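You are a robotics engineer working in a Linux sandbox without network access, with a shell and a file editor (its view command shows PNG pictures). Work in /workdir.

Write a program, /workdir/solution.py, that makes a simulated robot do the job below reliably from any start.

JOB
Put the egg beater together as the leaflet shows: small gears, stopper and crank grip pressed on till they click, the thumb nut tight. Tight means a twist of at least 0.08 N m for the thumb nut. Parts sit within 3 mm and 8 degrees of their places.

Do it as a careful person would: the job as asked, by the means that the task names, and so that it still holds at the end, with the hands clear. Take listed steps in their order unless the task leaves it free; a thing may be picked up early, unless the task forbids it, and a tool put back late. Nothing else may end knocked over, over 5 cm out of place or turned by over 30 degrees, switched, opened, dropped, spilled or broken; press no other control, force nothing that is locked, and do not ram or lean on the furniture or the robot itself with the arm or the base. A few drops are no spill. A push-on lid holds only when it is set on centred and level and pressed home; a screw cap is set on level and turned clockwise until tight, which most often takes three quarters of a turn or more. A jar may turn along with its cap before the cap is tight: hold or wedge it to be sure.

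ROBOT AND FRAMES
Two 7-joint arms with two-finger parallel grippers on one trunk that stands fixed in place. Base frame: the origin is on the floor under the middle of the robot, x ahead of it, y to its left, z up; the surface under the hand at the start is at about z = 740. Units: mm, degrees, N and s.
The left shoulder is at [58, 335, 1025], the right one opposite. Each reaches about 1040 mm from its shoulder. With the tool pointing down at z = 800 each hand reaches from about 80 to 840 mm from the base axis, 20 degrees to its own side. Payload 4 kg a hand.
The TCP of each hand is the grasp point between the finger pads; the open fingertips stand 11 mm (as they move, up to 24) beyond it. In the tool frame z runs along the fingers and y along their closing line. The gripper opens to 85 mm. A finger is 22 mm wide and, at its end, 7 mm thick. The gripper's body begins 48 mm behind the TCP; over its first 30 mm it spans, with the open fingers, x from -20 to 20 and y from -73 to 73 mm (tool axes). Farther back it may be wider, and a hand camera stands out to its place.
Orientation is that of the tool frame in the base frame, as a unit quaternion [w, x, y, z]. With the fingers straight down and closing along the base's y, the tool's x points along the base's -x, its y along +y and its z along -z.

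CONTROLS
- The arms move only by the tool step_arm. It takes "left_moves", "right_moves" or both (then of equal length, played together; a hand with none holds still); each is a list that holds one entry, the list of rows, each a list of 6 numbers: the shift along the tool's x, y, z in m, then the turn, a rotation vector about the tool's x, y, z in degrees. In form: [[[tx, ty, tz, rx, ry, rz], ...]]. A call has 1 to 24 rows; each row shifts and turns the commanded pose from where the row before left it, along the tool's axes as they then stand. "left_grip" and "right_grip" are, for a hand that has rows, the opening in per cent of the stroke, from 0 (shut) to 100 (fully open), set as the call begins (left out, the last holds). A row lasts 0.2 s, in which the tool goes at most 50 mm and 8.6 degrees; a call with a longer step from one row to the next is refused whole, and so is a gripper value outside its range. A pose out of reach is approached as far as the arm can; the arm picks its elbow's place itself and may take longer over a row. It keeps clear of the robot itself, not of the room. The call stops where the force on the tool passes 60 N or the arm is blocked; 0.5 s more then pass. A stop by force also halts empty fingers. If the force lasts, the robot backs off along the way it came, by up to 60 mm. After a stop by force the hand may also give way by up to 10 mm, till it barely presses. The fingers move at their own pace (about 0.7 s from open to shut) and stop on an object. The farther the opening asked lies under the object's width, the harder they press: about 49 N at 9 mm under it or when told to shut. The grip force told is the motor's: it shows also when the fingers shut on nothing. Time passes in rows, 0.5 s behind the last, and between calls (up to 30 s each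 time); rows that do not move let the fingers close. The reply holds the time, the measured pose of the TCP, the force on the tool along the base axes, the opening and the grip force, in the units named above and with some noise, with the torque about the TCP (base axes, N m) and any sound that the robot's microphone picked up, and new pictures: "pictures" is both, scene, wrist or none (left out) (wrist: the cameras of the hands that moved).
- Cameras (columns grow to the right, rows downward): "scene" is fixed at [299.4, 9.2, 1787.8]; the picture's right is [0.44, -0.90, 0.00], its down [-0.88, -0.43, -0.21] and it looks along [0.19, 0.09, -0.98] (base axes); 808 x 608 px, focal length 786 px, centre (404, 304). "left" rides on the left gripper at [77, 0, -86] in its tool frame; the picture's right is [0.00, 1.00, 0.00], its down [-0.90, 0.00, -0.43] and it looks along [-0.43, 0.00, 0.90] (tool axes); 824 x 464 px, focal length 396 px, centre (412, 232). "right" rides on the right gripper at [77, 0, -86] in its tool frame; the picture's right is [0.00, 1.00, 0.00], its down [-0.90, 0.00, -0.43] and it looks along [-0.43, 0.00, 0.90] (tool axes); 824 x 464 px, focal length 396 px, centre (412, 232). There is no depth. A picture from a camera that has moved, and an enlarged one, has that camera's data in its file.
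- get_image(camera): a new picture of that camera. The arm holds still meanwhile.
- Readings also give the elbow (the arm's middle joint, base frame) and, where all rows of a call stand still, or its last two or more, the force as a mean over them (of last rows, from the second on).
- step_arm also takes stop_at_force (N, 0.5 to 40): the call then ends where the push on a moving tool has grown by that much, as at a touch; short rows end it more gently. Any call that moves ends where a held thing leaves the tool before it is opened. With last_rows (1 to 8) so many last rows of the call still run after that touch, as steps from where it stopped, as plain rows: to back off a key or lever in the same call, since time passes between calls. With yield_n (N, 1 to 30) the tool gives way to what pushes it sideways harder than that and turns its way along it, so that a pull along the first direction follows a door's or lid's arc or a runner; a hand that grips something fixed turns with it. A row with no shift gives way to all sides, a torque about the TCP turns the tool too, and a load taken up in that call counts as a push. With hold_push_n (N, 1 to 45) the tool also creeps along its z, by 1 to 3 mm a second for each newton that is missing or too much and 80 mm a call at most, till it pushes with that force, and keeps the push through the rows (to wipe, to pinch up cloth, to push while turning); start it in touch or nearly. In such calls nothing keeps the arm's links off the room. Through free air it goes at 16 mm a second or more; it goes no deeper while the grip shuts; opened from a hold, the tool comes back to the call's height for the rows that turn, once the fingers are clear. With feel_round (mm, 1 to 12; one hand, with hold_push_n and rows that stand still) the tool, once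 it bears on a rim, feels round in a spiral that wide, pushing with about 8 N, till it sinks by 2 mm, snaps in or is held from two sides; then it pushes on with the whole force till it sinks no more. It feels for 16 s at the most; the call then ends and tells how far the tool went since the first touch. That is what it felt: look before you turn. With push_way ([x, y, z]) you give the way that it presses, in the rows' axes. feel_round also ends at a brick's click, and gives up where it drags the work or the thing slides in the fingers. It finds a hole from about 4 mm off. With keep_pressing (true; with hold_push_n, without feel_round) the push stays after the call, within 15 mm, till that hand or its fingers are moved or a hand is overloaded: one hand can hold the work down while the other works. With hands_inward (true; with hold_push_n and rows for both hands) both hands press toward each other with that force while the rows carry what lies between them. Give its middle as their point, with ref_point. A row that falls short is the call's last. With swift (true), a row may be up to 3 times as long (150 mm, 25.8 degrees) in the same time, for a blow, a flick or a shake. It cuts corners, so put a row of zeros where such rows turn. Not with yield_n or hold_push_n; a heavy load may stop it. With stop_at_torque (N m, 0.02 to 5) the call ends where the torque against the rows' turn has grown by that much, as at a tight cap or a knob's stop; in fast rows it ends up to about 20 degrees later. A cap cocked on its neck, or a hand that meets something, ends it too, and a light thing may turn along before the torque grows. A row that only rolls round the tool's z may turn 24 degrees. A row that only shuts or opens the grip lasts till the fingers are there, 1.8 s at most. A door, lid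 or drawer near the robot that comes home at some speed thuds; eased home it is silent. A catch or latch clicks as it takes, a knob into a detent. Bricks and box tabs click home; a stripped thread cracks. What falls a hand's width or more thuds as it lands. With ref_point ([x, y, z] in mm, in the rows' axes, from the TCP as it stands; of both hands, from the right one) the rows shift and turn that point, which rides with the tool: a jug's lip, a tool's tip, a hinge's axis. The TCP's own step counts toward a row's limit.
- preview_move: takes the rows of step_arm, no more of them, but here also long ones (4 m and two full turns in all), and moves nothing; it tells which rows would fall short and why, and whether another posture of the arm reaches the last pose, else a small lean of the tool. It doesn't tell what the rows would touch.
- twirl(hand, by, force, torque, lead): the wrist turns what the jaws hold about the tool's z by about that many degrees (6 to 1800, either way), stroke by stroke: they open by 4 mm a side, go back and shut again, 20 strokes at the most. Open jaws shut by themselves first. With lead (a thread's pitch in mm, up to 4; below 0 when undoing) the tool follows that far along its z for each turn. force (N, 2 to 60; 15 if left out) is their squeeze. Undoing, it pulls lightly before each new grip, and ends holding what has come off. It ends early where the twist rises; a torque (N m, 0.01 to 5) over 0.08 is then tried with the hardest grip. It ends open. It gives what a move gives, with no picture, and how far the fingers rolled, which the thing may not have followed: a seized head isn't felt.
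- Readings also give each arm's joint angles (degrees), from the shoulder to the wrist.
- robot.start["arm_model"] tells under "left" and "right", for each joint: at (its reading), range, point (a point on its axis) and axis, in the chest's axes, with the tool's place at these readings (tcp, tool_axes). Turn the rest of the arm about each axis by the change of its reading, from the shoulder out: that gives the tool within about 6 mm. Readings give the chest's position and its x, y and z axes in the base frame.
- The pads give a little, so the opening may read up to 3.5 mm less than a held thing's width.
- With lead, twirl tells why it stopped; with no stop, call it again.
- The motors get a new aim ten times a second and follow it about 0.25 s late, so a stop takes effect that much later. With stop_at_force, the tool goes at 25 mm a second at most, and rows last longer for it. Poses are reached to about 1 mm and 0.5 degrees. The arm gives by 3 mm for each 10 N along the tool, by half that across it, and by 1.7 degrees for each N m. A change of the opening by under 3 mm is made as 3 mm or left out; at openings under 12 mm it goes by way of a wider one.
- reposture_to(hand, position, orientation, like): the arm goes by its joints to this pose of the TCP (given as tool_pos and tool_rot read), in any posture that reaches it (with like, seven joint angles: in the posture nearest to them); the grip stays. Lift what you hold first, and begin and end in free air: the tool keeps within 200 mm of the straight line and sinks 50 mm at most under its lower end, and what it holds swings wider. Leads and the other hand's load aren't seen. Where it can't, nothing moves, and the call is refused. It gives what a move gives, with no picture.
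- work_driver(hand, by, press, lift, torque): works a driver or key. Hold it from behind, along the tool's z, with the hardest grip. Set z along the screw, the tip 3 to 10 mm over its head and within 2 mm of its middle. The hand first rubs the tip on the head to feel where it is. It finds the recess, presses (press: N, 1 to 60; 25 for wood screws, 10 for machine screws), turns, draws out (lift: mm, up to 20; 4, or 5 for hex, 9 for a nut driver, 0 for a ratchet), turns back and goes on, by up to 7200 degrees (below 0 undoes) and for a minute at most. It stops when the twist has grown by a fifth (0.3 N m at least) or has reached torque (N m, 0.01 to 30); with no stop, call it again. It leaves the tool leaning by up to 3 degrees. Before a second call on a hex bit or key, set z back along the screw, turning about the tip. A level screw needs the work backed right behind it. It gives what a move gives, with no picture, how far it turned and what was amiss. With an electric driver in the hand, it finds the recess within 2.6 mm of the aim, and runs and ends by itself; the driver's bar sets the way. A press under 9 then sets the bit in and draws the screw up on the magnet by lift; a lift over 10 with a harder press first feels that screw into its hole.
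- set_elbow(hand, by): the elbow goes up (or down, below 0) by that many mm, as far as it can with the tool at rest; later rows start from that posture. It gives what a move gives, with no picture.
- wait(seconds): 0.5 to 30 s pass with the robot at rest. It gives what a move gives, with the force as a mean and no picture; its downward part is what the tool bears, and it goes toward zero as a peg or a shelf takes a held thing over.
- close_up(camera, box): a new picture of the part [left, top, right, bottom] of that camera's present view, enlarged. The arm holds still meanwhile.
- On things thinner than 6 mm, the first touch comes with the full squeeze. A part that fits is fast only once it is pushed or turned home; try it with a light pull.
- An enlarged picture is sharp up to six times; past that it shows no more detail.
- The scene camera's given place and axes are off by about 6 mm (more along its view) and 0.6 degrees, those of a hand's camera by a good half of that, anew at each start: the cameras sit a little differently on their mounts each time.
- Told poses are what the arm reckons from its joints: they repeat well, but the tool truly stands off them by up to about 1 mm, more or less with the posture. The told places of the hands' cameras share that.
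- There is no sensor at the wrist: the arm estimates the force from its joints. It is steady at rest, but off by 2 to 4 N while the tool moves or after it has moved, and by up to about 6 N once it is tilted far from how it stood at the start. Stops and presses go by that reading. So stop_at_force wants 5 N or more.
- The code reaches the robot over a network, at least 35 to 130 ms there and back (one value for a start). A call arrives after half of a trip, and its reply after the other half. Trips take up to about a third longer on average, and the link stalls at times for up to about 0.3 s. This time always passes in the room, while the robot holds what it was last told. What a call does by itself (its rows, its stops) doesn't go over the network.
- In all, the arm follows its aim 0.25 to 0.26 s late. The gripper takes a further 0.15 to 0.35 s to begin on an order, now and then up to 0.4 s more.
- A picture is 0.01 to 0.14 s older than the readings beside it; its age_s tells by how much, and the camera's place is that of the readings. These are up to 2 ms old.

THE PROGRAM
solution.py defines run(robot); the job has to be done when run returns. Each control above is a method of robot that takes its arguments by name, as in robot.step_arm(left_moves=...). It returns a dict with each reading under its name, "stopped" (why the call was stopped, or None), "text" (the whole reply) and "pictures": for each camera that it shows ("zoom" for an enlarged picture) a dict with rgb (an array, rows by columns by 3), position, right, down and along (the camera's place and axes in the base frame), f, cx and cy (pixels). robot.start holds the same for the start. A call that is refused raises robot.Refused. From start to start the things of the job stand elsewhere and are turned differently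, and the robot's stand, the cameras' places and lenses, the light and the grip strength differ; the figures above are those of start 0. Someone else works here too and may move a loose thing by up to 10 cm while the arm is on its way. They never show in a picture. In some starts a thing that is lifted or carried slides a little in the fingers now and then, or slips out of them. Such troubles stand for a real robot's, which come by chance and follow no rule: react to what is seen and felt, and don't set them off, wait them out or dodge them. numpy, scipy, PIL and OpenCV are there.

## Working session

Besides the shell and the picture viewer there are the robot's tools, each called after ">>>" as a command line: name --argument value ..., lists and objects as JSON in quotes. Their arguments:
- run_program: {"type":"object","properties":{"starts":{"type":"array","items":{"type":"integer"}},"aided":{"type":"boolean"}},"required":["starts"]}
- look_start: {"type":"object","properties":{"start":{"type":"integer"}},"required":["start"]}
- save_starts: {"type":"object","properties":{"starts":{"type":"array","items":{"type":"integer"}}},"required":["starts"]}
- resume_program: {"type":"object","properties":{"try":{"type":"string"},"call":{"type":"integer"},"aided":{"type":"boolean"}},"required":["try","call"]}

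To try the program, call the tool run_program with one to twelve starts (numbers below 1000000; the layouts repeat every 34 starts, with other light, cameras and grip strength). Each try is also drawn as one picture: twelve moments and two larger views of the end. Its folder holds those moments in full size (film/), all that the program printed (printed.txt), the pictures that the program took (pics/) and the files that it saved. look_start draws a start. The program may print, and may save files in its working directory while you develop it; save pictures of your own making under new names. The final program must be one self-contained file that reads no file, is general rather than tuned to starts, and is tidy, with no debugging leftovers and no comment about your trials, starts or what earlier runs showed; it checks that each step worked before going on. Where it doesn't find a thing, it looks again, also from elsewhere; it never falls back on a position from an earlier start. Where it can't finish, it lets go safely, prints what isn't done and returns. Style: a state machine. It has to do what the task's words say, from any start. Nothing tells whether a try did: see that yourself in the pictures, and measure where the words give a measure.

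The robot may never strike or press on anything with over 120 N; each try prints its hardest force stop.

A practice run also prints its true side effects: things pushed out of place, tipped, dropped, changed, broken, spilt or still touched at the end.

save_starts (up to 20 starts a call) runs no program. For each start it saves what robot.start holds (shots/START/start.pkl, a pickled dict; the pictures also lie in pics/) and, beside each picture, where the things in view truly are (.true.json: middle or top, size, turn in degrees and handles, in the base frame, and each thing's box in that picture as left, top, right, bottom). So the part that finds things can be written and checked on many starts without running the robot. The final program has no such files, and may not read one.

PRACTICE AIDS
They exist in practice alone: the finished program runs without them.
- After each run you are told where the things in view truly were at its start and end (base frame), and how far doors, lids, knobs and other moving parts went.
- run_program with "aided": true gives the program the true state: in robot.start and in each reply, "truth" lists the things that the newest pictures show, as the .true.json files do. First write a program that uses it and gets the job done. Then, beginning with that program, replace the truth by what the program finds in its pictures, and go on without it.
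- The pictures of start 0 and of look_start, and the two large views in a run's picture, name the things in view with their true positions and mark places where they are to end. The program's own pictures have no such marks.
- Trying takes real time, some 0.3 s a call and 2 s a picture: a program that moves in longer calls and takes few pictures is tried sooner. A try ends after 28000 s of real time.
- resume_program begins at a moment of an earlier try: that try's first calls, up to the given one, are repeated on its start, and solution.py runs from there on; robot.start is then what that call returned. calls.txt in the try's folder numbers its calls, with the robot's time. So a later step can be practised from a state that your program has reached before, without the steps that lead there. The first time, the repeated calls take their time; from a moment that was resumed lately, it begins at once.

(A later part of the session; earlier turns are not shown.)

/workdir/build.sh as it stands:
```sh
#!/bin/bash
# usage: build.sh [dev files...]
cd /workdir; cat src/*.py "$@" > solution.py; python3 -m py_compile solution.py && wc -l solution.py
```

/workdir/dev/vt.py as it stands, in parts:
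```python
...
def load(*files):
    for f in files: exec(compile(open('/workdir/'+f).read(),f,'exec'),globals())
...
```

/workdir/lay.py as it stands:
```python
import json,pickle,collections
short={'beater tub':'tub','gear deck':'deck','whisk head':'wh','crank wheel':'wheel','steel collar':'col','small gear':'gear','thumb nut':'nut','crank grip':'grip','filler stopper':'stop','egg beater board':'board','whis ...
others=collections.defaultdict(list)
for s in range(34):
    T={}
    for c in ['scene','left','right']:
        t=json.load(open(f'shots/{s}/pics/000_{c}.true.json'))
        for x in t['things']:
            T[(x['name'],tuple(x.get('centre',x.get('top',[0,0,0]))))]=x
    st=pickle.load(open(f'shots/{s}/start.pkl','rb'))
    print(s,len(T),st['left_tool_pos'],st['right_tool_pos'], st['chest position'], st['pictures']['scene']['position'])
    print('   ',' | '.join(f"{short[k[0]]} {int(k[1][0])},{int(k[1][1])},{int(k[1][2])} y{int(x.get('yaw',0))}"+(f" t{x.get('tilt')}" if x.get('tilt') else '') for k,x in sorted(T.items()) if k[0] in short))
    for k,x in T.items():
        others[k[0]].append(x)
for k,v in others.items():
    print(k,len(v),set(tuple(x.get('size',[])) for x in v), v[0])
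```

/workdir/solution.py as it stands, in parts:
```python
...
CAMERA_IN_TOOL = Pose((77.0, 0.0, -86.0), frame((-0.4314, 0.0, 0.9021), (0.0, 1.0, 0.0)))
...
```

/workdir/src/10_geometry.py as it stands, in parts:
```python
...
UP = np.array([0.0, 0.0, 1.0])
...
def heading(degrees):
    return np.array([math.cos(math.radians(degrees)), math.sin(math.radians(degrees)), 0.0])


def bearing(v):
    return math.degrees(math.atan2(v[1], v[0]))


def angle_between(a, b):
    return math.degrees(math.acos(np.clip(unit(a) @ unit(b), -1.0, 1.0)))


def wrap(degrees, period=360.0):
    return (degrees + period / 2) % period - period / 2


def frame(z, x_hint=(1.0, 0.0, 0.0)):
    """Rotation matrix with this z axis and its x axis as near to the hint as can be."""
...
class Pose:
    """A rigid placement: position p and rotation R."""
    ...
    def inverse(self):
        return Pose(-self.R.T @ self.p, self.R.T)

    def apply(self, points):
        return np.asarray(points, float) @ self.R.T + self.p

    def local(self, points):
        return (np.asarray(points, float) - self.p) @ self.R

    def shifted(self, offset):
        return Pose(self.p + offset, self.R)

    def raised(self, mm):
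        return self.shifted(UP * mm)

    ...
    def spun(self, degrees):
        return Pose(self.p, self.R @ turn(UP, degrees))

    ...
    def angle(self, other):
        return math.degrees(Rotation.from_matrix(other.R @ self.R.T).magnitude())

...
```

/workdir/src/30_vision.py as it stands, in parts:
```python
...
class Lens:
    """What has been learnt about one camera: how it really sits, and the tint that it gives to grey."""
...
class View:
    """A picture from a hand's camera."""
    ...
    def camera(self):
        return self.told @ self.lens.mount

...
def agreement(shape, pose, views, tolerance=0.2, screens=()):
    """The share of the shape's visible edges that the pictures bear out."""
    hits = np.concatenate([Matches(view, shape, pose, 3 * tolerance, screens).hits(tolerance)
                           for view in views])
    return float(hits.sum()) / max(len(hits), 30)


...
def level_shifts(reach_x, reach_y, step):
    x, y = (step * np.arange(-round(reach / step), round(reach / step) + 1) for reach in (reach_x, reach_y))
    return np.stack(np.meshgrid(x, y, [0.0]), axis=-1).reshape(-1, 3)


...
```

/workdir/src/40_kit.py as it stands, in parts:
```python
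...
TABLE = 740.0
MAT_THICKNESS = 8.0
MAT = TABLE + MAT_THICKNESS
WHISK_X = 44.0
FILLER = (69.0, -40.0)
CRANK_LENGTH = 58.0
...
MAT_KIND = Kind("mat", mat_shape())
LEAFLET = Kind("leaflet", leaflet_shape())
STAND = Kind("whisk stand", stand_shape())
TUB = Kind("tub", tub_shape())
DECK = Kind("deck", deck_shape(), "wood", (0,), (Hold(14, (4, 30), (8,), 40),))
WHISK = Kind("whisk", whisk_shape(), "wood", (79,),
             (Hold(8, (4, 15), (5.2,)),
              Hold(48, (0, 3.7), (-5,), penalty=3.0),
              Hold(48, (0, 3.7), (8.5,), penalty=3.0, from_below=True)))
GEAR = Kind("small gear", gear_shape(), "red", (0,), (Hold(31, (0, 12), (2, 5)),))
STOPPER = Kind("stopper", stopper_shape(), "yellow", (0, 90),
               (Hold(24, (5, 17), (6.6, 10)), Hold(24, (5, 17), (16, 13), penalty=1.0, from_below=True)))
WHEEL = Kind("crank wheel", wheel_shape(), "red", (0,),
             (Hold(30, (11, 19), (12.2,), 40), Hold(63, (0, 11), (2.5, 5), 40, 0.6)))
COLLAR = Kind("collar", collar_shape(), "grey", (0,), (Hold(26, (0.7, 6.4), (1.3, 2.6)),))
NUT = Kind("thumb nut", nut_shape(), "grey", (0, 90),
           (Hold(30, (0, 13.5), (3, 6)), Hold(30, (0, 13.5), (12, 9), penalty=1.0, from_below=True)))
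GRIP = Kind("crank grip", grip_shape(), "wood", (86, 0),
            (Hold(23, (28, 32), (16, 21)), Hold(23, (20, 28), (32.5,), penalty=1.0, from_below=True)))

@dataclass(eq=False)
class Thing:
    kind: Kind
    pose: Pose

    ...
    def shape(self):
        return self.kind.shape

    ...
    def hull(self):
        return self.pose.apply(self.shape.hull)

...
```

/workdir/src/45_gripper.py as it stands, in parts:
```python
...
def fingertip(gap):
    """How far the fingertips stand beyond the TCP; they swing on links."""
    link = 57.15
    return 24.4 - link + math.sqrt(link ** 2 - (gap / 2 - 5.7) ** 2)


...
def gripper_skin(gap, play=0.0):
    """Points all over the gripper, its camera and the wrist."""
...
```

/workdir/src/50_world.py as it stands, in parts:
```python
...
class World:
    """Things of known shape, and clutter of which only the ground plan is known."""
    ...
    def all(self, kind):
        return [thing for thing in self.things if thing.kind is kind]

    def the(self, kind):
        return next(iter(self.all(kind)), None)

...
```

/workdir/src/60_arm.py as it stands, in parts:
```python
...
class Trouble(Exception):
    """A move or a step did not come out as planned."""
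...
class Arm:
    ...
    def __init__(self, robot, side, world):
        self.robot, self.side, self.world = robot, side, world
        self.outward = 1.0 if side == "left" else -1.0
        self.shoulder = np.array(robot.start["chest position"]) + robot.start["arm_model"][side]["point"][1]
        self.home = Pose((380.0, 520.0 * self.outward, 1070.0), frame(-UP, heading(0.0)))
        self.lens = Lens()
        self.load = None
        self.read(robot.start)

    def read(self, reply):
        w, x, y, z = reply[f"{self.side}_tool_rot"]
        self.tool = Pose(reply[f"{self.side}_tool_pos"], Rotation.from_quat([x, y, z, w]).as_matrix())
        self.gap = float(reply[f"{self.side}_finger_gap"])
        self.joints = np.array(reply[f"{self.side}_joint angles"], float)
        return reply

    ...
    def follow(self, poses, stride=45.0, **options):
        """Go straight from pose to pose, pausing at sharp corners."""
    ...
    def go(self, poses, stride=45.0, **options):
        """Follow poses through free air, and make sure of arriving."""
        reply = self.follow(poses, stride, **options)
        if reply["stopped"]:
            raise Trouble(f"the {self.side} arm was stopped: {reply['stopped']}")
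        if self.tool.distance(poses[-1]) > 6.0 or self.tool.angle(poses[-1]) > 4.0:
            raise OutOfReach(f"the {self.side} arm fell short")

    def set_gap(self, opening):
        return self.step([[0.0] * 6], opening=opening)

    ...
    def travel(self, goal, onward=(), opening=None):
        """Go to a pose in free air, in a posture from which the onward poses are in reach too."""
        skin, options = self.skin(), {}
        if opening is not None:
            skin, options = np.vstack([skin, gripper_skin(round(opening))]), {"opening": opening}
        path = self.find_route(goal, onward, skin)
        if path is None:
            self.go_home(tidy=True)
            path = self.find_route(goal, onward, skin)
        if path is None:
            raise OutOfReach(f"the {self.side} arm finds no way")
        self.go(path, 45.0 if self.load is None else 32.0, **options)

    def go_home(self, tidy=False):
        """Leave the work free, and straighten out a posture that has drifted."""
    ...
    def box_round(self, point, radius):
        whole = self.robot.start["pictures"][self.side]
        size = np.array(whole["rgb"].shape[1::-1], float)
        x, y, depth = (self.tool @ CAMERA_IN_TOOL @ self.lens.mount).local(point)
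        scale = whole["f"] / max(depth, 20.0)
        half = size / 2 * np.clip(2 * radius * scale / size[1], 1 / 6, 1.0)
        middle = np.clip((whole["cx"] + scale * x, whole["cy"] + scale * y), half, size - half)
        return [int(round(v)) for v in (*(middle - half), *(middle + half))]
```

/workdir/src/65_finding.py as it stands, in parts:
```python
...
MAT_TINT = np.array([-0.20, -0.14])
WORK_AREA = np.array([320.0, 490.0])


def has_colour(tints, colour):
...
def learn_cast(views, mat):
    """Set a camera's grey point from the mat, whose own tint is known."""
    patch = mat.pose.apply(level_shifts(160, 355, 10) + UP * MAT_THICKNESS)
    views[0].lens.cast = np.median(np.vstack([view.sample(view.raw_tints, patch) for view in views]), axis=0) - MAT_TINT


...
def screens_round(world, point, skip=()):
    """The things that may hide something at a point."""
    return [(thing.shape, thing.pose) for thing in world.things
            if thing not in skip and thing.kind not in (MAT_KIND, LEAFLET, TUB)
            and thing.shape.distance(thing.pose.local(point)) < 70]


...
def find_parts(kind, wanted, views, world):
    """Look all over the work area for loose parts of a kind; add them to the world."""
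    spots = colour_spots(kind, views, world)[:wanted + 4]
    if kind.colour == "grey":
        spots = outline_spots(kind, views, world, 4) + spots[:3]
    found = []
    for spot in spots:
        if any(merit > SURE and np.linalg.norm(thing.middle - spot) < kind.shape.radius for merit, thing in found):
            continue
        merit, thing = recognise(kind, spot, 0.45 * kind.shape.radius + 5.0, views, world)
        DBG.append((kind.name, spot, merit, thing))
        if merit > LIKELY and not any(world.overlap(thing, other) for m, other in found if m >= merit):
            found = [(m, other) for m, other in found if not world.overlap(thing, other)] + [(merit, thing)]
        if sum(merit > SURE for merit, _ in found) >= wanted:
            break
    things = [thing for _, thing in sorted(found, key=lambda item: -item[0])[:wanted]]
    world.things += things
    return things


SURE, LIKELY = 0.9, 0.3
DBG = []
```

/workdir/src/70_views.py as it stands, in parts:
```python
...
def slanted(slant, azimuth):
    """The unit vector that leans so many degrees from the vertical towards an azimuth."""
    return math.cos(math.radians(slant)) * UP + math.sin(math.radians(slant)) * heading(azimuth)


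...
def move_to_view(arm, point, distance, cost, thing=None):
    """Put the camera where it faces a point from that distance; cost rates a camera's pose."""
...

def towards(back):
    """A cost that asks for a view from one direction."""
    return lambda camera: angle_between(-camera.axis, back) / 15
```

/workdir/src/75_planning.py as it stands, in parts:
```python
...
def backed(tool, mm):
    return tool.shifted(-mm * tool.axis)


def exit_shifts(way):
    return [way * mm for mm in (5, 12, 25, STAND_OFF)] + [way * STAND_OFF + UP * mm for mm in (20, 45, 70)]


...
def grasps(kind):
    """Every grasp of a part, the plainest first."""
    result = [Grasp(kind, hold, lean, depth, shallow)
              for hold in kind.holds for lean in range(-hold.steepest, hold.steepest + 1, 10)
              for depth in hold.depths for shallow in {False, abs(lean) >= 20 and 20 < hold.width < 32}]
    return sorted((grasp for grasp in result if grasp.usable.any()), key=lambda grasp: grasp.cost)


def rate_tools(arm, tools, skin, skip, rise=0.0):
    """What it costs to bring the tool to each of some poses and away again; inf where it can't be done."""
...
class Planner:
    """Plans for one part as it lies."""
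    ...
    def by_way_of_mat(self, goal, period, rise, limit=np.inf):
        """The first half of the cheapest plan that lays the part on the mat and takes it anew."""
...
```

```bash
cd /workdir && python3 - <<'E'
import re
p='src/60_arm.py'; s=open(p).read()
s=s.replace("""        self.load = None
        self.read(robot.start)
""","""        self.load = None
        self.partner = None
        self.read(robot.start)
""")
s=s.replace("""    def set_gap(self, opening):""","""    def settle(self, goal):
        \"\"\"Take out what is left of the way to a pose.\"\"\"
        if self.tool.distance(goal) > 0.25 or self.tool.angle(goal) > 0.25:
            self.go([goal], 10.0)

    def set_gap(self, opening):""")
s=s.replace("""        skin, options = self.skin(), {}
        if opening""","""        self.partner.go_home()
        skin, options = self.skin(), {}
        if opening""")
open(p,'w').write(s)
p='src/65_finding.py'; s=open(p).read()
s=s.replace("        DBG.append((kind.name, spot, merit, thing))\n","").replace("\n\nSURE, LIKELY = 0.9, 0.3\nDBG = []\n","")
s=s.replace("WORK_AREA = np.array([320.0, 490.0])\n","WORK_AREA = np.array([320.0, 490.0])\nSURE, LIKELY = 0.9, 0.3\n")
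open(p,'w').write(s)
E
tail -5 src/65_finding.py
cat > src/72_lookout.py <<'E'


# ---------------------------------------------------------------------------
# Keeping the world up to date with the hands' cameras
# ---------------------------------------------------------------------------

class Lookout:
    FIRST_LOOKS = ((570, 150), (570, -120), (420, 0), (680, 0))
    SWEEP = ((-120, 170), (-20, 370), (140, 150))
    SWEEP_DISTANCE = 420.0
    CALIBRATION_LOOKS = ((0, 0, -90, 300), (30, 180, -90, 240), (30, 90, -30, 220), (0, 0, 0, 260),
                         (30, 180, 60, 220), (30, 270, -150, 260), (15, 0, -120, 200))

    def __init__(self, world, arms):
        self.world, self.arms = world, arms
        self.views = []

    def arms_for(self, point):
        """The arms, the one on the point's side first."""
        return sorted(self.arms, key=lambda arm: np.linalg.norm(arm.shoulder - point))

    def look_down(self, arm, point):
        move_to_view(arm, point, self.SWEEP_DISTANCE, overhead)
        self.views.append(arm.look())
        return self.views[-1]

    def find_mat(self):
        """Find the mat, and the leaflet that stands behind it."""
        for x, y in self.FIRST_LOOKS:
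            self.look_down(self.arms[0], np.array([x, y, MAT]))
            if len(self.views) < 2:
                continue
            poses = [Pose((520, -30, TABLE)).spun(a) for a in range(-10, 11, 2)]
            merit, mat = find_large(MAT_KIND, poses, level_shifts(180, 240, 8), self.views)
            if merit > LIKELY:
                poses = [(mat.pose @ Pose((240, 0, 0))).spun(a) for a in range(-14, 15, 2)]
                _, leaflet = find_large(LEAFLET, poses, level_shifts(70, 220, 7), self.views)
                self.world.things += [mat, leaflet]
                return
        raise Trouble("the mat is not to be seen")

    def sweep(self, offset=(0.0, 0.0)):
        """Look down on all of the work area."""
        mat = self.world.the(MAT_KIND).pose
        for arm in self.arms:
            for x, y in self.SWEEP:
                with contextlib.suppress(OutOfReach):
                    self.look_down(arm, mat.apply((x + offset[0], (y + offset[1]) * arm.outward, MAT_THICKNESS)))
            learn_cast([view for view in self.views if view.lens is arm.lens], self.world.the(MAT_KIND))

    def find_furnishings(self):
        """Find the tub, the stand and the deck."""
        mat = self.world.the(MAT_KIND).pose
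        for kind, height in ((STAND, MAT_THICKNESS), (DECK, MAT_THICKNESS + 11.0), (TUB, MAT_THICKNESS)):
            if self.world.the(kind) is None:
                poses = [mat.raised(height).spun(a) for a in range(0, 180, 6)]
                merit, thing = find_large(kind, poses, level_shifts(220, 380, 8), self.views)
                if merit > 0.5:
                    self.world.things.append(thing)
        return all(self.world.the(kind) for kind in (STAND, DECK, TUB))

    def calibrate(self, arm):
        """Learn how the arm's camera sits, from the deck or the stand."""
        targets = [self.world.the(kind) for kind in (DECK, STAND)]
        for target in sorted(targets, key=lambda thing: np.linalg.norm(thing.pose.p - arm.shoulder)):
            views = []
            for slant, azimuth, roll, distance in self.CALIBRATION_LOOKS:
                with contextlib.suppress(OutOfReach):
                    move_to_view(arm, target.middle, distance, towards(slanted(slant, azimuth), roll), target)
                    views.append(arm.look())
            if len(views) > 4:
                pose = fit(target.shape, target.pose, views, (10, 7, 5, 4), level=True)
                pose = calibrate(target.shape, pose, views)
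                if agreement(target.shape, pose, views, 0.7) > 0.6:
                    target.pose = pose
                    return
                arm.lens.mount = Pose()
        raise Trouble(f"the {arm.side} camera could not be calibrated")

    def take_stock(self):
        """Find the loose parts that are not known yet; tell whether all are there."""
        for kind in (MAT_KIND, LEAFLET, TUB):
            thing = self.world.the(kind)
            thing.pose = fit(kind.shape, thing.pose, self.views, (6, 4, 3, 2), level=True)
        complete = True
        for kind, count in LOOSE_PARTS:
            wanted = count - len(self.world.all(kind))
            if wanted:
                complete &= len(find_parts(kind, wanted, self.views, self.world)) == wanted
        return complete

    def close_views(self, thing, spread):
        """Enlarged pictures of a thing from two sides."""
        views, point, size = [], thing.middle, thing.shape.radius
        for arm in self.arms_for(point):
            with contextlib.suppress(OutOfReach):
                while len(views) < 2:
                    move_to_view(arm, point, 175.0 + size, apart_from(views), thing)
                    views.append(arm.look(point, size + spread))
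        return views

    def inspect(self, thing, spread=8.0):
        """Find out just how a loose thing lies; tell how well the pictures bear that out."""
        views = self.close_views(thing, spread)
        if thing.kind in (DECK, TUB):
            pose = fit(thing.shape, thing.pose, views, (8, 5, 3, 2, 1.2, 0.8), level=True)
            merit, found = agreement(thing.shape, pose, views, 0.7), Thing(thing.kind, pose)
        else:
            merit, found = recognise(thing.kind, thing.middle, spread, views, self.world, (thing,))
        if merit > LIKELY:
            thing.pose = found.pose
        return merit
E
python3 - <<'E'
p='/workdir/src/70_views.py'; s=open(p).read()
i=s.index('def towards(back)')
s=s[:i]+'''def towards(back, roll):
    """A cost that asks for a view from one direction, with the picture's right along a heading."""
    return lambda camera: angle_between(-camera.axis, back) / 10 + angle_between(camera.R[:, 0], heading(roll)) / 25


def apart_from(views):
    """A cost that asks for a steep view well apart from some others."""
    def cost(camera):
        nearest = min((angle_between(camera.axis, view.camera.axis) for view in views), default=90.0)
        return max(0.0, 42.0 - nearest) / 6 + abs(angle_between(camera.axis, -UP) - 25.0) / 30
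    return cost
'''
open(p,'w').write(s)
p='/workdir/src/40_kit.py'; s=open(p).read()
s=s.replace('''

@dataclass(eq=False)
class Thing:''','''LOOSE_PARTS = ((WHEEL, 1), (WHISK, 2), (GEAR, 2), (STOPPER, 1), (GRIP, 1), (NUT, 1), (COLLAR, 1))


@dataclass(eq=False)
class Thing:''')
open(p,'w').write(s)
E
cat > src/80_steps.py <<'E'


# ---------------------------------------------------------------------------
# The leaflet's steps
# ---------------------------------------------------------------------------

@dataclass(eq=False)
class Step:
    """A part and its seat, which is a point of the part that an earlier step has put on.

    The part is spun against the deck by spin and any multiple of period. It meets its host at entry above the seat.
    """
    name: str
    kind: Kind
    host: "Step"
    seat: tuple
    entry: float
    spin: float = 0.0
    period: int = 15
    fastening: str = ""
    part: Thing = None
    done: bool = False


def leaflet_steps():
    tub = Step("tub", TUB, None, (0, 0, 0), 0.0, done=True)
    deck = Step("deck on the tub", DECK, tub, (0, 0, 85), 7.0, period=180)
    whisks = [Step(f"{which} whisk in its hole", WHISK, deck, (x, 0, 0), 62.0)
              for which, x in (("first", WHISK_X), ("second", -WHISK_X))]
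    gears = [Step(f"{which} small gear pressed on", GEAR, whisk, (0, 0, 4), 12.0, 15.0, 30, "press")
             for which, whisk in zip(("first", "second"), whisks)]
    stopper = Step("stopper pressed in", STOPPER, deck, (*FILLER, -5), 5.0, fastening="press")
    wheel = Step("crank wheel on the post", WHEEL, deck, (0, 0, 4), 37.7, period=360)
    collar = Step("collar on the post", COLLAR, deck, (0, 0, 23), 18.7)
    nut = Step("thumb nut tight", NUT, deck, (0, 0, 30), 11.7, fastening="screw")
    grip = Step("crank grip pressed on", GRIP, wheel, (CRANK_LENGTH, 0, 18), 14.9, fastening="press")
    return [tub, deck, *whisks, *gears, stopper, wheel, collar, nut, grip]
E
cat > src/90_assembly.py <<'E'


# ---------------------------------------------------------------------------
# The state machine
# ---------------------------------------------------------------------------

class Assembly:
    """Each state is a method that returns the next one."""

    HOVER = 9.0

    def __init__(self, robot):
        self.robot = robot
        self.world = World()
        self.arms = [Arm(robot, side, self.world) for side in ("left", "right")]
        self.arms[0].partner, self.arms[1].partner = self.arms[::-1]
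        self.lookout = Lookout(self.world, self.arms)
        self.steps = leaflet_steps()
        self.step = self.plan = self.goal = None
        self.relaying = False

    def run(self, state=None):
        state = state or self.survey
        while state is not None:
            state = state()

    # What the states share

    @property
    def part(self):
        return self.step.part

    @property
    def arm(self):
        return self.plan.arm

    @property
    def base(self):
        """The top of the work: the deck once it is on, and the tub before."""
        tub, deck = self.steps[:2]
        return deck.part if deck.done else tub.part

    def seat_pose(self, step):
        return Pose(step.host.part.pose.apply(step.seat), self.base.pose.spun(step.spin).R)

    def move_work(self, pose):
        """Take it that the base is at a pose, with all that is built."""
        change = pose @ self.base.pose.inverse()
        for step in self.steps:
            if step.done:
                step.part.pose = change @ step.part.pose

    def screens(self, but):
        things = [step.part for step in self.steps[1:] if step.done or step is self.step]
        return [(thing.shape, thing.pose) for thing in things if thing is not but]

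    # States

    def survey(self):
        self.lookout.find_mat()
        self.lookout.sweep()
        if not self.lookout.find_furnishings():
            raise Trouble("the tub, the stand or the deck is not to be seen")
        return self.calibrate

    def calibrate(self):
        for arm in self.arms[::-1]:
            self.lookout.calibrate(arm)
        return self.take_stock

    def take_stock(self):
        self.lookout.take_stock()
        self.steps[0].part = self.world.the(TUB)
        return self.next_step

    def next_step(self):
        self.step = next((step for step in self.steps if not step.done), None)
        if self.step is None:
            return self.finish
        used = [step.part for step in self.steps if step.done]
        self.step.part = next(thing for thing in self.world.all(self.step.kind) if thing not in used)
        return self.locate

    def locate(self):
        if self.lookout.inspect(self.part) < LIKELY:
            raise Trouble("the part is not where it was")
        return self.choose_grasp

    def choose_grasp(self):
        step, planner = self.step, Planner(self.part, self.arms)
        goal, rise = self.seat_pose(step), step.entry + self.HOVER
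        direct = planner.to(goal, step.period, rise)
        relay = None
        if direct is None or direct.cost > 6.0:
            relay = planner.by_way_of_mat(goal, step.period, rise, np.inf if direct is None else direct.cost - 1.0)
        self.plan, self.relaying = relay or direct, relay is not None
        if self.plan is None:
            raise Trouble("no way to take the part")
        return self.pick

    def pick(self):
        arm, plan, part = self.arm, self.plan, self.part
        width = plan.grasp.hold.width
        tool = part.pose @ plan.tool
        arm.travel(backed(tool, STAND_OFF), [tool] + [tool.shifted(s) for s in exit_shifts(plan.way_out)], width + PLAY)
        view = arm.look(part.middle, part.shape.radius + 6.0)
        screens = screens_round(self.world, part.middle, (part,))
        part.pose = fit(part.shape, part.pose, [view], level=True, screens=screens)
        if agreement(part.shape, part.pose, [view], 0.4, screens) < LIKELY:
            raise Trouble("the part is not where it was")
        tool = part.pose @ plan.tool
        arm.go([backed(tool, 22.0)], 12.0)
        arm.follow([tool], 3.0, stop_at_force=10.0)
        arm.set_gap(0.0)
        if not width - 6.0 < arm.gap < width + 3.0:
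            raise Trouble("the fingers missed the part")
        held = arm.tool.inverse() @ part.pose
        arm.load = Thing(part.kind, held.shifted((0.0, -held.p[1], 0.0)))
        self.world.things.remove(part)
        arm.go([arm.tool.shifted(plan.way_out * STAND_OFF)], 10.0)
        return self.lay_down if self.relaying else self.carry

    def lay_down(self):
        arm = self.arm
        tool = self.plan.goal @ arm.load.pose.inverse()
        arm.travel(tool.raised(20.0), [tool])
        arm.follow([tool.raised(-2.0)], 1.5, stop_at_force=6.0)
        self.let_go()
        return self.locate

    def let_go(self):
        arm = self.arm
        self.part.pose = arm.tool @ arm.load.pose
        self.world.things.append(self.part)
        arm.load = None
        arm.set_gap(self.plan.grasp.hold.width + PLAY)
        arm.go([backed(arm.tool, STAND_OFF)], 10.0)

    def carry(self):
        arm = self.arm
        tool = self.plan.goal @ arm.load.pose.inverse()
        arm.travel(tool.raised(self.step.entry + self.HOVER), [tool])
        return self.align

    def align(self):
        arm, step, part, base = self.arm, self.step, self.part, self.base
        part.pose = arm.tool @ arm.load.pose
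        wide = arm.look()
        self.move_work(fit(base.shape, base.pose, [wide], (5, 3, 2, 1.2, 0.8, 0.8), level=base.kind is TUB,
                           screens=self.screens(base)))
        near = wide if step.kind is DECK else arm.look(part.middle - UP * 8.0, part.shape.radius + 14.0)
        part.pose = fit(part.shape, part.pose, [near])
        arm.load.pose = arm.tool.inverse() @ part.pose
        host = step.host.part
        if host is not base:
            host.pose = fit(host.shape, host.pose, [near if host.kind is WHISK else wide], (2, 1.2, 0.8, 0.5),
                            level=True, screens=self.screens(host))
        seat = self.seat_pose(step)
        turned = bearing((seat.R.T @ part.pose.R)[:, 0])
        self.goal = seat.spun(turned - wrap(turned, step.period) * bool(part.shape.spin_period))
        arm.settle(self.goal.raised(step.entry + 3.0) @ arm.load.pose.inverse())
        return self.set_down

    def height(self):
        """How far the held part is above its seat."""
        return float((self.arm.tool @ self.arm.load.pose).p[2] - self.goal.p[2])

    def set_down(self):
        arm = self.arm
        tool = self.goal @ arm.load.pose.inverse()
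        arm.follow([tool.raised(-1.5)], 1.5, stop_at_force=7.0)
        self.height()
        self.let_go()
        return {"press": self.press, "screw": self.tighten, "": self.check}[self.step.fastening]

    def press(self):
        arm, part = self.arm, self.part
        top = self.goal.apply(UP * part.shape.hull[:, 2].max())
        tools = [Pose(top + UP * fingertip(0.0), frame(-UP, heading(spin))) for spin in range(0, 360, 15)]
        costs = rate_tools(arm, tools, gripper_skin(0), (part,)) + [tool.angle(arm.tool) / 90 for tool in tools]
        tool = tools[int(costs.argmin())]
        arm.travel(tool.raised(25.0), [tool], 0.0)
        arm.follow([tool.raised(-1.0)], 1.5, stop_at_force=6.0)
        arm.step([[0.0] * 6] * 12, hold_push_n=45.0)
        arm.go([arm.tool.raised(30.0)], 10.0)
        return self.check

    def tighten(self):
        return self.check

    def check(self):
        part = self.part
        part.pose = self.goal
        views = self.lookout.close_views(part, 8.0)
        part.pose = fit(part.shape, part.pose, views, screens=self.screens(part))
        agreement(part.shape, part.pose, views, 0.4, self.screens(part))
        self.step.done = True
        return self.next_step

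    def finish(self):
        for arm in self.arms:
            arm.go_home()


def run(robot):
    Assembly(robot).run()
E
cat > dev/log.py <<'E'


# ---- dev: logging
import pickle, time, builtins, io, sys, os, traceback
LOG=open('log.txt','w'); T0=time.time(); CALLS=[0]; TRUTH={}; NV=[0]; STOP_AFTER=None
np.set_printoptions(precision=2,suppress=True,linewidth=220)
def log(*a): builtins.print(*a,file=LOG,flush=True)
def pack(v): return dict(jpg=cv2.imencode('.png',v.rgb)[1],told=(v.told.p,v.told.R),f=v.f,centre=v.centre,tool=(v.tool.p,v.tool.R),gap=v.gap,side=getattr(v,'side',None),mount=(v.lens.mount.p,v.lens.mount.R),cast=v.lens.cast)
def ps(p): return f"{p.p} t{p.tilt:.1f}@{bearing(p.axis):.0f} y{p.yaw:.1f}"
KINDS={k.name:k for k in (MAT_KIND,LEAFLET,STAND,TUB,DECK,WHISK,GEAR,STOPPER,WHEEL,COLLAR,NUT,GRIP)}
SHAPES={id(k.shape):k for k in KINDS.values()}
class Spy:
    def __init__(s,r): s._r=r; s.start=r.start; s.Refused=r.Refused
    def __getattr__(s,n):
        f=getattr(s._r,n)
        def call(**k):
            CALLS[0]+=1
            try: r=f(**k)
            except s.Refused as e: log(f'   #{CALLS[0]} {n} REFUSED {e}'); raise
            if 'truth' in r and r.get('pictures'): TRUTH['now']=r['truth']
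            opts={a:b for a,b in k.items() if not a.endswith('_moves') and a not in('position','orientation','like')}
            if n not in('preview_move','get_image','close_up'):
                side=k.get('hand') or ('left' if 'left_moves' in k else 'right')
                extra=[l for l in r['text'].split('\n') if l.strip() and not l.startswith(('left_','right_','time','chest','truth'))]
                if opts or r['stopped'] or extra:
                    log(f"   #{CALLS[0]} {n} {side[0]} {opts} -> {np.array(r[side+'_tool_pos'])} F{np.array(r[side+'_contact_force'])} M{np.array(r[side+'_moment'])} gap {r[side+'_finger_gap']} g{r[side+'_grasp_force']}",r['stopped'] or '',' / '.join(extra)[:330])
            elif n=='preview_move' and 'fall short' in r['text']: log(f'   #{CALLS[0]} preview short')
            return r
        return call
class Saver(pickle.Pickler):
    def persistent_id(s,o):
        if isinstance(o,Kind): return ('kind',o.name)
        if isinstance(o,Spy): return ('robot',)
        if isinstance(o,Grasp): return ('grasp',)+next((k.name,i) for k in KINDS.values() if k.holds and o.hold in k.holds for i,g in enumerate(grasps(k)) if g is o)
        if isinstance(o,View): return ('view',o.n,o.lens)
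        if isinstance(o,type) and globals().get(o.__name__) is o and o.__name__ not in('Rotation',): return ('class',o.__name__)
class Loader(pickle.Unpickler):
    def persistent_load(s,i):
        if i[0]=='kind': return KINDS[i[1]]
        if i[0]=='robot': return s.robot
        if i[0]=='grasp': return grasps(KINDS[i[1]])[i[2]]
        if i[0]=='class': return globals()[i[1]]
        if i[0]=='view': return load_view(s.folder,i[1],i[2])
def load_view(folder,n,lens=None):
    path=f'{folder}/v{n:03d}.pkl'
    while not os.path.exists(path): folder=open(folder+'/parent.txt').read(); path=f'{folder}/v{n:03d}.pkl'
    d=pickle.load(open(path,'rb')); R=d['told'][1]
    if lens is None: lens=Lens(); lens.mount=Pose(*d['mount']); lens.cast=d['cast']
    v=View(dict(rgb=cv2.imdecode(d['jpg'],1),right=R[:,0],down=R[:,1],along=R[:,2],position=d['told'][0],f=d['f'],cx=d['centre'][0]+.5,cy=d['centre'][1]+.5),lens,Pose(*d['tool']),d['gap']); v.n=n; v.side=d['side']; v.truth=d.get('truth'); return v
def load_state(folder,call,robot):
    l=Loader(open(f'{folder}/s{call:04d}.pkl','rb')); l.robot=robot; l.folder=folder
    return l.load()
_look=Arm.look
def look(self,*a,**k):
    v=_look(self,*a,**k); NV[0]+=1; v.n=NV[0]; v.side=self.side
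    pickle.dump(dict(pack(v),truth=TRUTH.get('now')),open(f'v{v.n:03d}.pkl','wb')); return v
Arm.look=look
_fit,_agreement,_recognise,_calibrate,_find_large=fit,agreement,recognise,calibrate,find_large; QUIET=[0]
def quiet(f):
    def g(*a,**k):
        QUIET[0]+=1
        try: return f(*a,**k)
        finally: QUIET[0]-=1
    return g
def fit(shape,pose,views,*a,**k):
    r=_fit(shape,pose,views,*a,**k)
    if not QUIET[0]: log(f"   fit {SHAPES[id(shape)].name} v{[v.n for v in views]} {'L' if k.get('level') else ''} {ps(r)} d{r.p-pose.p} a{r.angle(pose):.1f} ok {_agreement(shape,r,views,0.3,k.get('screens',())):.2f}")
    return r
def recognise(kind,near,spread,views,*a,**k):
    m,t=quiet(_recognise)(kind,near,spread,views,*a,**k)
    if not QUIET[0]: log(f"   recognise {kind.name} v{[v.n for v in views]} {m:.2f}",t and ps(t.pose))
    return m,t
def find_large(kind,*a,**k):
    m,t=quiet(_find_large)(kind,*a,**k); log(f"   large {kind.name} {m:.2f}",ps(t.pose)); return m,t
_find_parts=find_parts
def find_parts(kind,*a,**k):
    r=quiet(_find_parts)(kind,*a,**k); log(f"   parts {kind.name}",[ps(t.pose) for t in r]); return r
def calibrate(shape,pose,views,*a):
    r=_calibrate(shape,pose,views,*a); m=views[0].lens.mount
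    log('   calibrate',ps(r),'mount',m.p,np.degrees(Rotation.from_matrix(m.R).as_rotvec()),[round(_agreement(shape,r,[v],0.7),2) for v in views]); return r
def _state(name):
    f=getattr(Assembly,name)
    def g(self,*a):
        extra=''
        if name=='pick': p=self.plan; extra=f"{p.arm.side} cost {p.cost:.1f} lean {p.grasp.lean} w{p.grasp.hold.width} relay {self.relaying} way {p.way_out} tool-tilt {angle_between((self.part.pose@p.tool).axis,-UP):.0f}"
        log(f"== {name} @{CALLS[0]} t{time.time()-T0:.0f}",self.step.name if self.step else '',extra,*a)
        if not os.path.exists(f's{CALLS[0]:04d}.pkl'): Saver(open(f's{CALLS[0]:04d}.pkl','wb')).dump((name,NV[0],self))
        if STOP_AFTER and name=='next_step' and any(s.done and STOP_AFTER in s.name for s in self.steps): return None
        return f(self,*a)
    setattr(Assembly,name,g)
for _n in 'survey calibrate take_stock next_step locate search choose_grasp pick lay_down carry align set_down press tighten check finish recover final_check shift_work'.split():
    if hasattr(Assembly,_n): _state(_n)
_height=Assembly.height
def height(self):
    h=_height(self); log(f'   height {h:.2f}'); return h
Assembly.height=height
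def run(robot):
    try: Assembly(Spy(robot)).run()
    except Exception: log(traceback.format_exc()); builtins.print(traceback.format_exc()[-300:])
    log('real',time.time()-T0)
E
cat > resume.sh <<'E'
#!/bin/bash
# usage: resume.sh runs/NNN_startS CALL [dev files]; then call resume_program(try, CALL)
cd /workdir; d=$1; c=$2; shift; shift
cat > /tmp/resume.py <<X

def run(robot):
    folder='/workdir/$d'; open('parent.txt','w').write(folder); CALLS[0]=$c
    spy=Spy(robot); spy.start=dict(robot.start)
    name,NV[0],job=load_state(folder,$c,spy)
    try: job.run(getattr(job,name))
    except Exception: log(traceback.format_exc()); builtins.print(traceback.format_exc()[-300:])
    log('real',time.time()-T0)
X
./build.sh dev/log.py /tmp/resume.py "$@"
E
chmod +x resume.sh
python3 - <<'E'
p='/workdir/src/60_arm.py'; s=open(p).read()
s=s.replace("""        self.lens = Lens()
        self.load""","""        self.lens = Lens()
        picture = robot.start["pictures"][side]
        self.picture_size = np.array(picture["rgb"].shape[1::-1], float)
        self.focal_length, self.picture_centre = picture["f"], np.array([picture["cx"], picture["cy"]])
        self.load""")
i=s.index("        whole = self.robot.start")
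s=s[:i]+'''        size = self.picture_size
        q = (self.tool @ CAMERA_IN_TOOL @ self.lens.mount).local(point)
        scale = self.focal_length / max(q[2], 20.0)
        half = size / 2 * np.clip(2 * radius * scale / size[1], 1 / 6, 1.0)
        middle = np.clip(self.picture_centre + scale * q[:2], half, size - half)
        return [int(round(v)) for v in (*(middle - half), *(middle + half))]
'''
open(p,'w').write(s)
E
./build.sh dev/log.py; python3 lay.py 2>/dev/null | sed -n '7,8p;17,18p' | cut -c1-600
```

```text
        if sum(merit > SURE for merit, _ in found) >= wanted:
            break
    things = [thing for _, thing in sorted(found, key=lambda item: -item[0])[:wanted]]
    world.things += things
    return things
1981 solution.py
3 15 [452.0, 84.6, 1055.9] [455.9, -296.1, 1035.3] [0.0, 0.0, 1025.0] [ 148.7 -203.1 1728.8]
    tub 540,-92,788 y-90 | grip 508,36,758 y74 t86 | wheel 469,234,764 y16 | board 510,-92,744 y-90 | stop 636,-118,757 y-156 | deck 615,192,774 y-81 | gear 494,-387,754 y97 | gear 636,-53,754 y-49 | col 372,82,751 y147 | nut 351,-145,756 y98 | wh 354,-224,767 y-174 t79 | wh 475,-259,767 y80 t79 | stand 608,-328,782 y-90
8 13 [502.5, 207.5, 1031.6] [422.7, -179.7, 1072.6] [0.1, 0.1, 1024.8] [ 151.9    3.1 1840.3]
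    tub 606,165,788 y164 | grip 575,-69,758 y175 t86 | wheel 392,311,764 y-18 | board 509,48,744 y-90 | stop 541,-128,757 y81 | deck 601,375,774 y8 | gear 352,-228,754 y-36 | gear 624,35,754 y-126 | col 473,167,751 y-115 | nut 665,-16,756 y-85 | wh 428,-55,767 y43 t79 | wh 465,-179,767 y66 t79 | stand 609,-187,782 y-90
```

>>> run_program --starts '[3]' --aided true

```text
start 3: the program ran to its end; ended at 209 s after 122 calls; force stops 0; side effects: beater whisk1 is still touched; picture: runs/013_start3/film.png
truly, at the start (base frame, mm): beater tub middle [540.0, -92.0, 788.0], turned -90.0 degrees; gear deck middle [615.0, 192.0, 774.0], turned -81.0 degrees; whisk head middle [475.0, -259.0, 767.0], turned 80.0 degrees; whisk head middle [354.0, -224.0, 767.0], turned -174.0 degrees; crank wheel middle [469.0, 234.0, 764.0], turned 16.0 degrees; steel collar middle [372.0, 82.0, 751.0], turned 147.0 degrees; small gear middle [636.0, -53.0, 754.0], turned -49.0 degrees; small gear middle [494.0, -387.0, 754.0], turned 97.0 degrees; thumb nut middle [351.0, -145.0, 756.0], turned 98.0 degrees; crank grip middle [508.0, 36.0, 758.0], turned 74.0 degrees; filler stopper middle [636.0, -118.0, 757.0], turned -156.0 degrees; whisk stand middle [608.0, -328.0, 782.0], turned -90.0 degrees; egg beater board middle [510.0, -92.0, 744.0], turned -90.0 degrees; red napkin middle [556.0, -572.0, 756.0], its own corners [[517.0, -600.0, 741.0], [461.0, -535.0, 741.0], [537.0, -476.0, 750.0], [666.0, -662.0, 741.0]], 27% lying open; egg beater leaflet middle [811.0, -31.0, 873.0], turned -90.0 degrees
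truly, at the end (base frame, mm): beater tub middle [540.0, -92.0, 788.0], turned -90.0 degrees; gear deck middle [540.0, -92.0, 848.0], turned -91.0 degrees; whisk head middle [475.0, -259.0, 767.0], turned 80.0 degrees; whisk head middle [354.0, -226.0, 767.0], turned -175.0 degrees; crank wheel middle [469.0, 234.0, 764.0], turned 16.0 degrees; steel collar middle [372.0, 82.0, 751.0], turned 147.0 degrees; small gear middle [494.0, -387.0, 754.0], turned 97.0 degrees; thumb nut middle [351.0, -145.0, 756.0], turned 98.0 degrees; filler stopper middle [636.0, -118.0, 757.0], turned -156.0 degrees; egg beater board middle [510.0, -92.0, 744.0], turned -90.0 degrees; whisk stand middle [608.0, -328.0, 782.0], turned -90.0 degrees; egg carrier middle [575.0, 575.0, 770.0], turned -90.0 degrees; egg carrier middle [575.0, 765.0, 770.0], turned -90.0 degrees
run()
         ~~~~~~~~~~~~~~~~~~~~~~~~^^
  File "solution.py", line 1700, in run
    state = state()
  File "solution.py", line 1970, in g
    return f(self,*a)
  File "solution.py", line 1791, in pick
    raise Trouble("the fingers missed the part")
<run_path>.Trouble: the fingers missed the part
```

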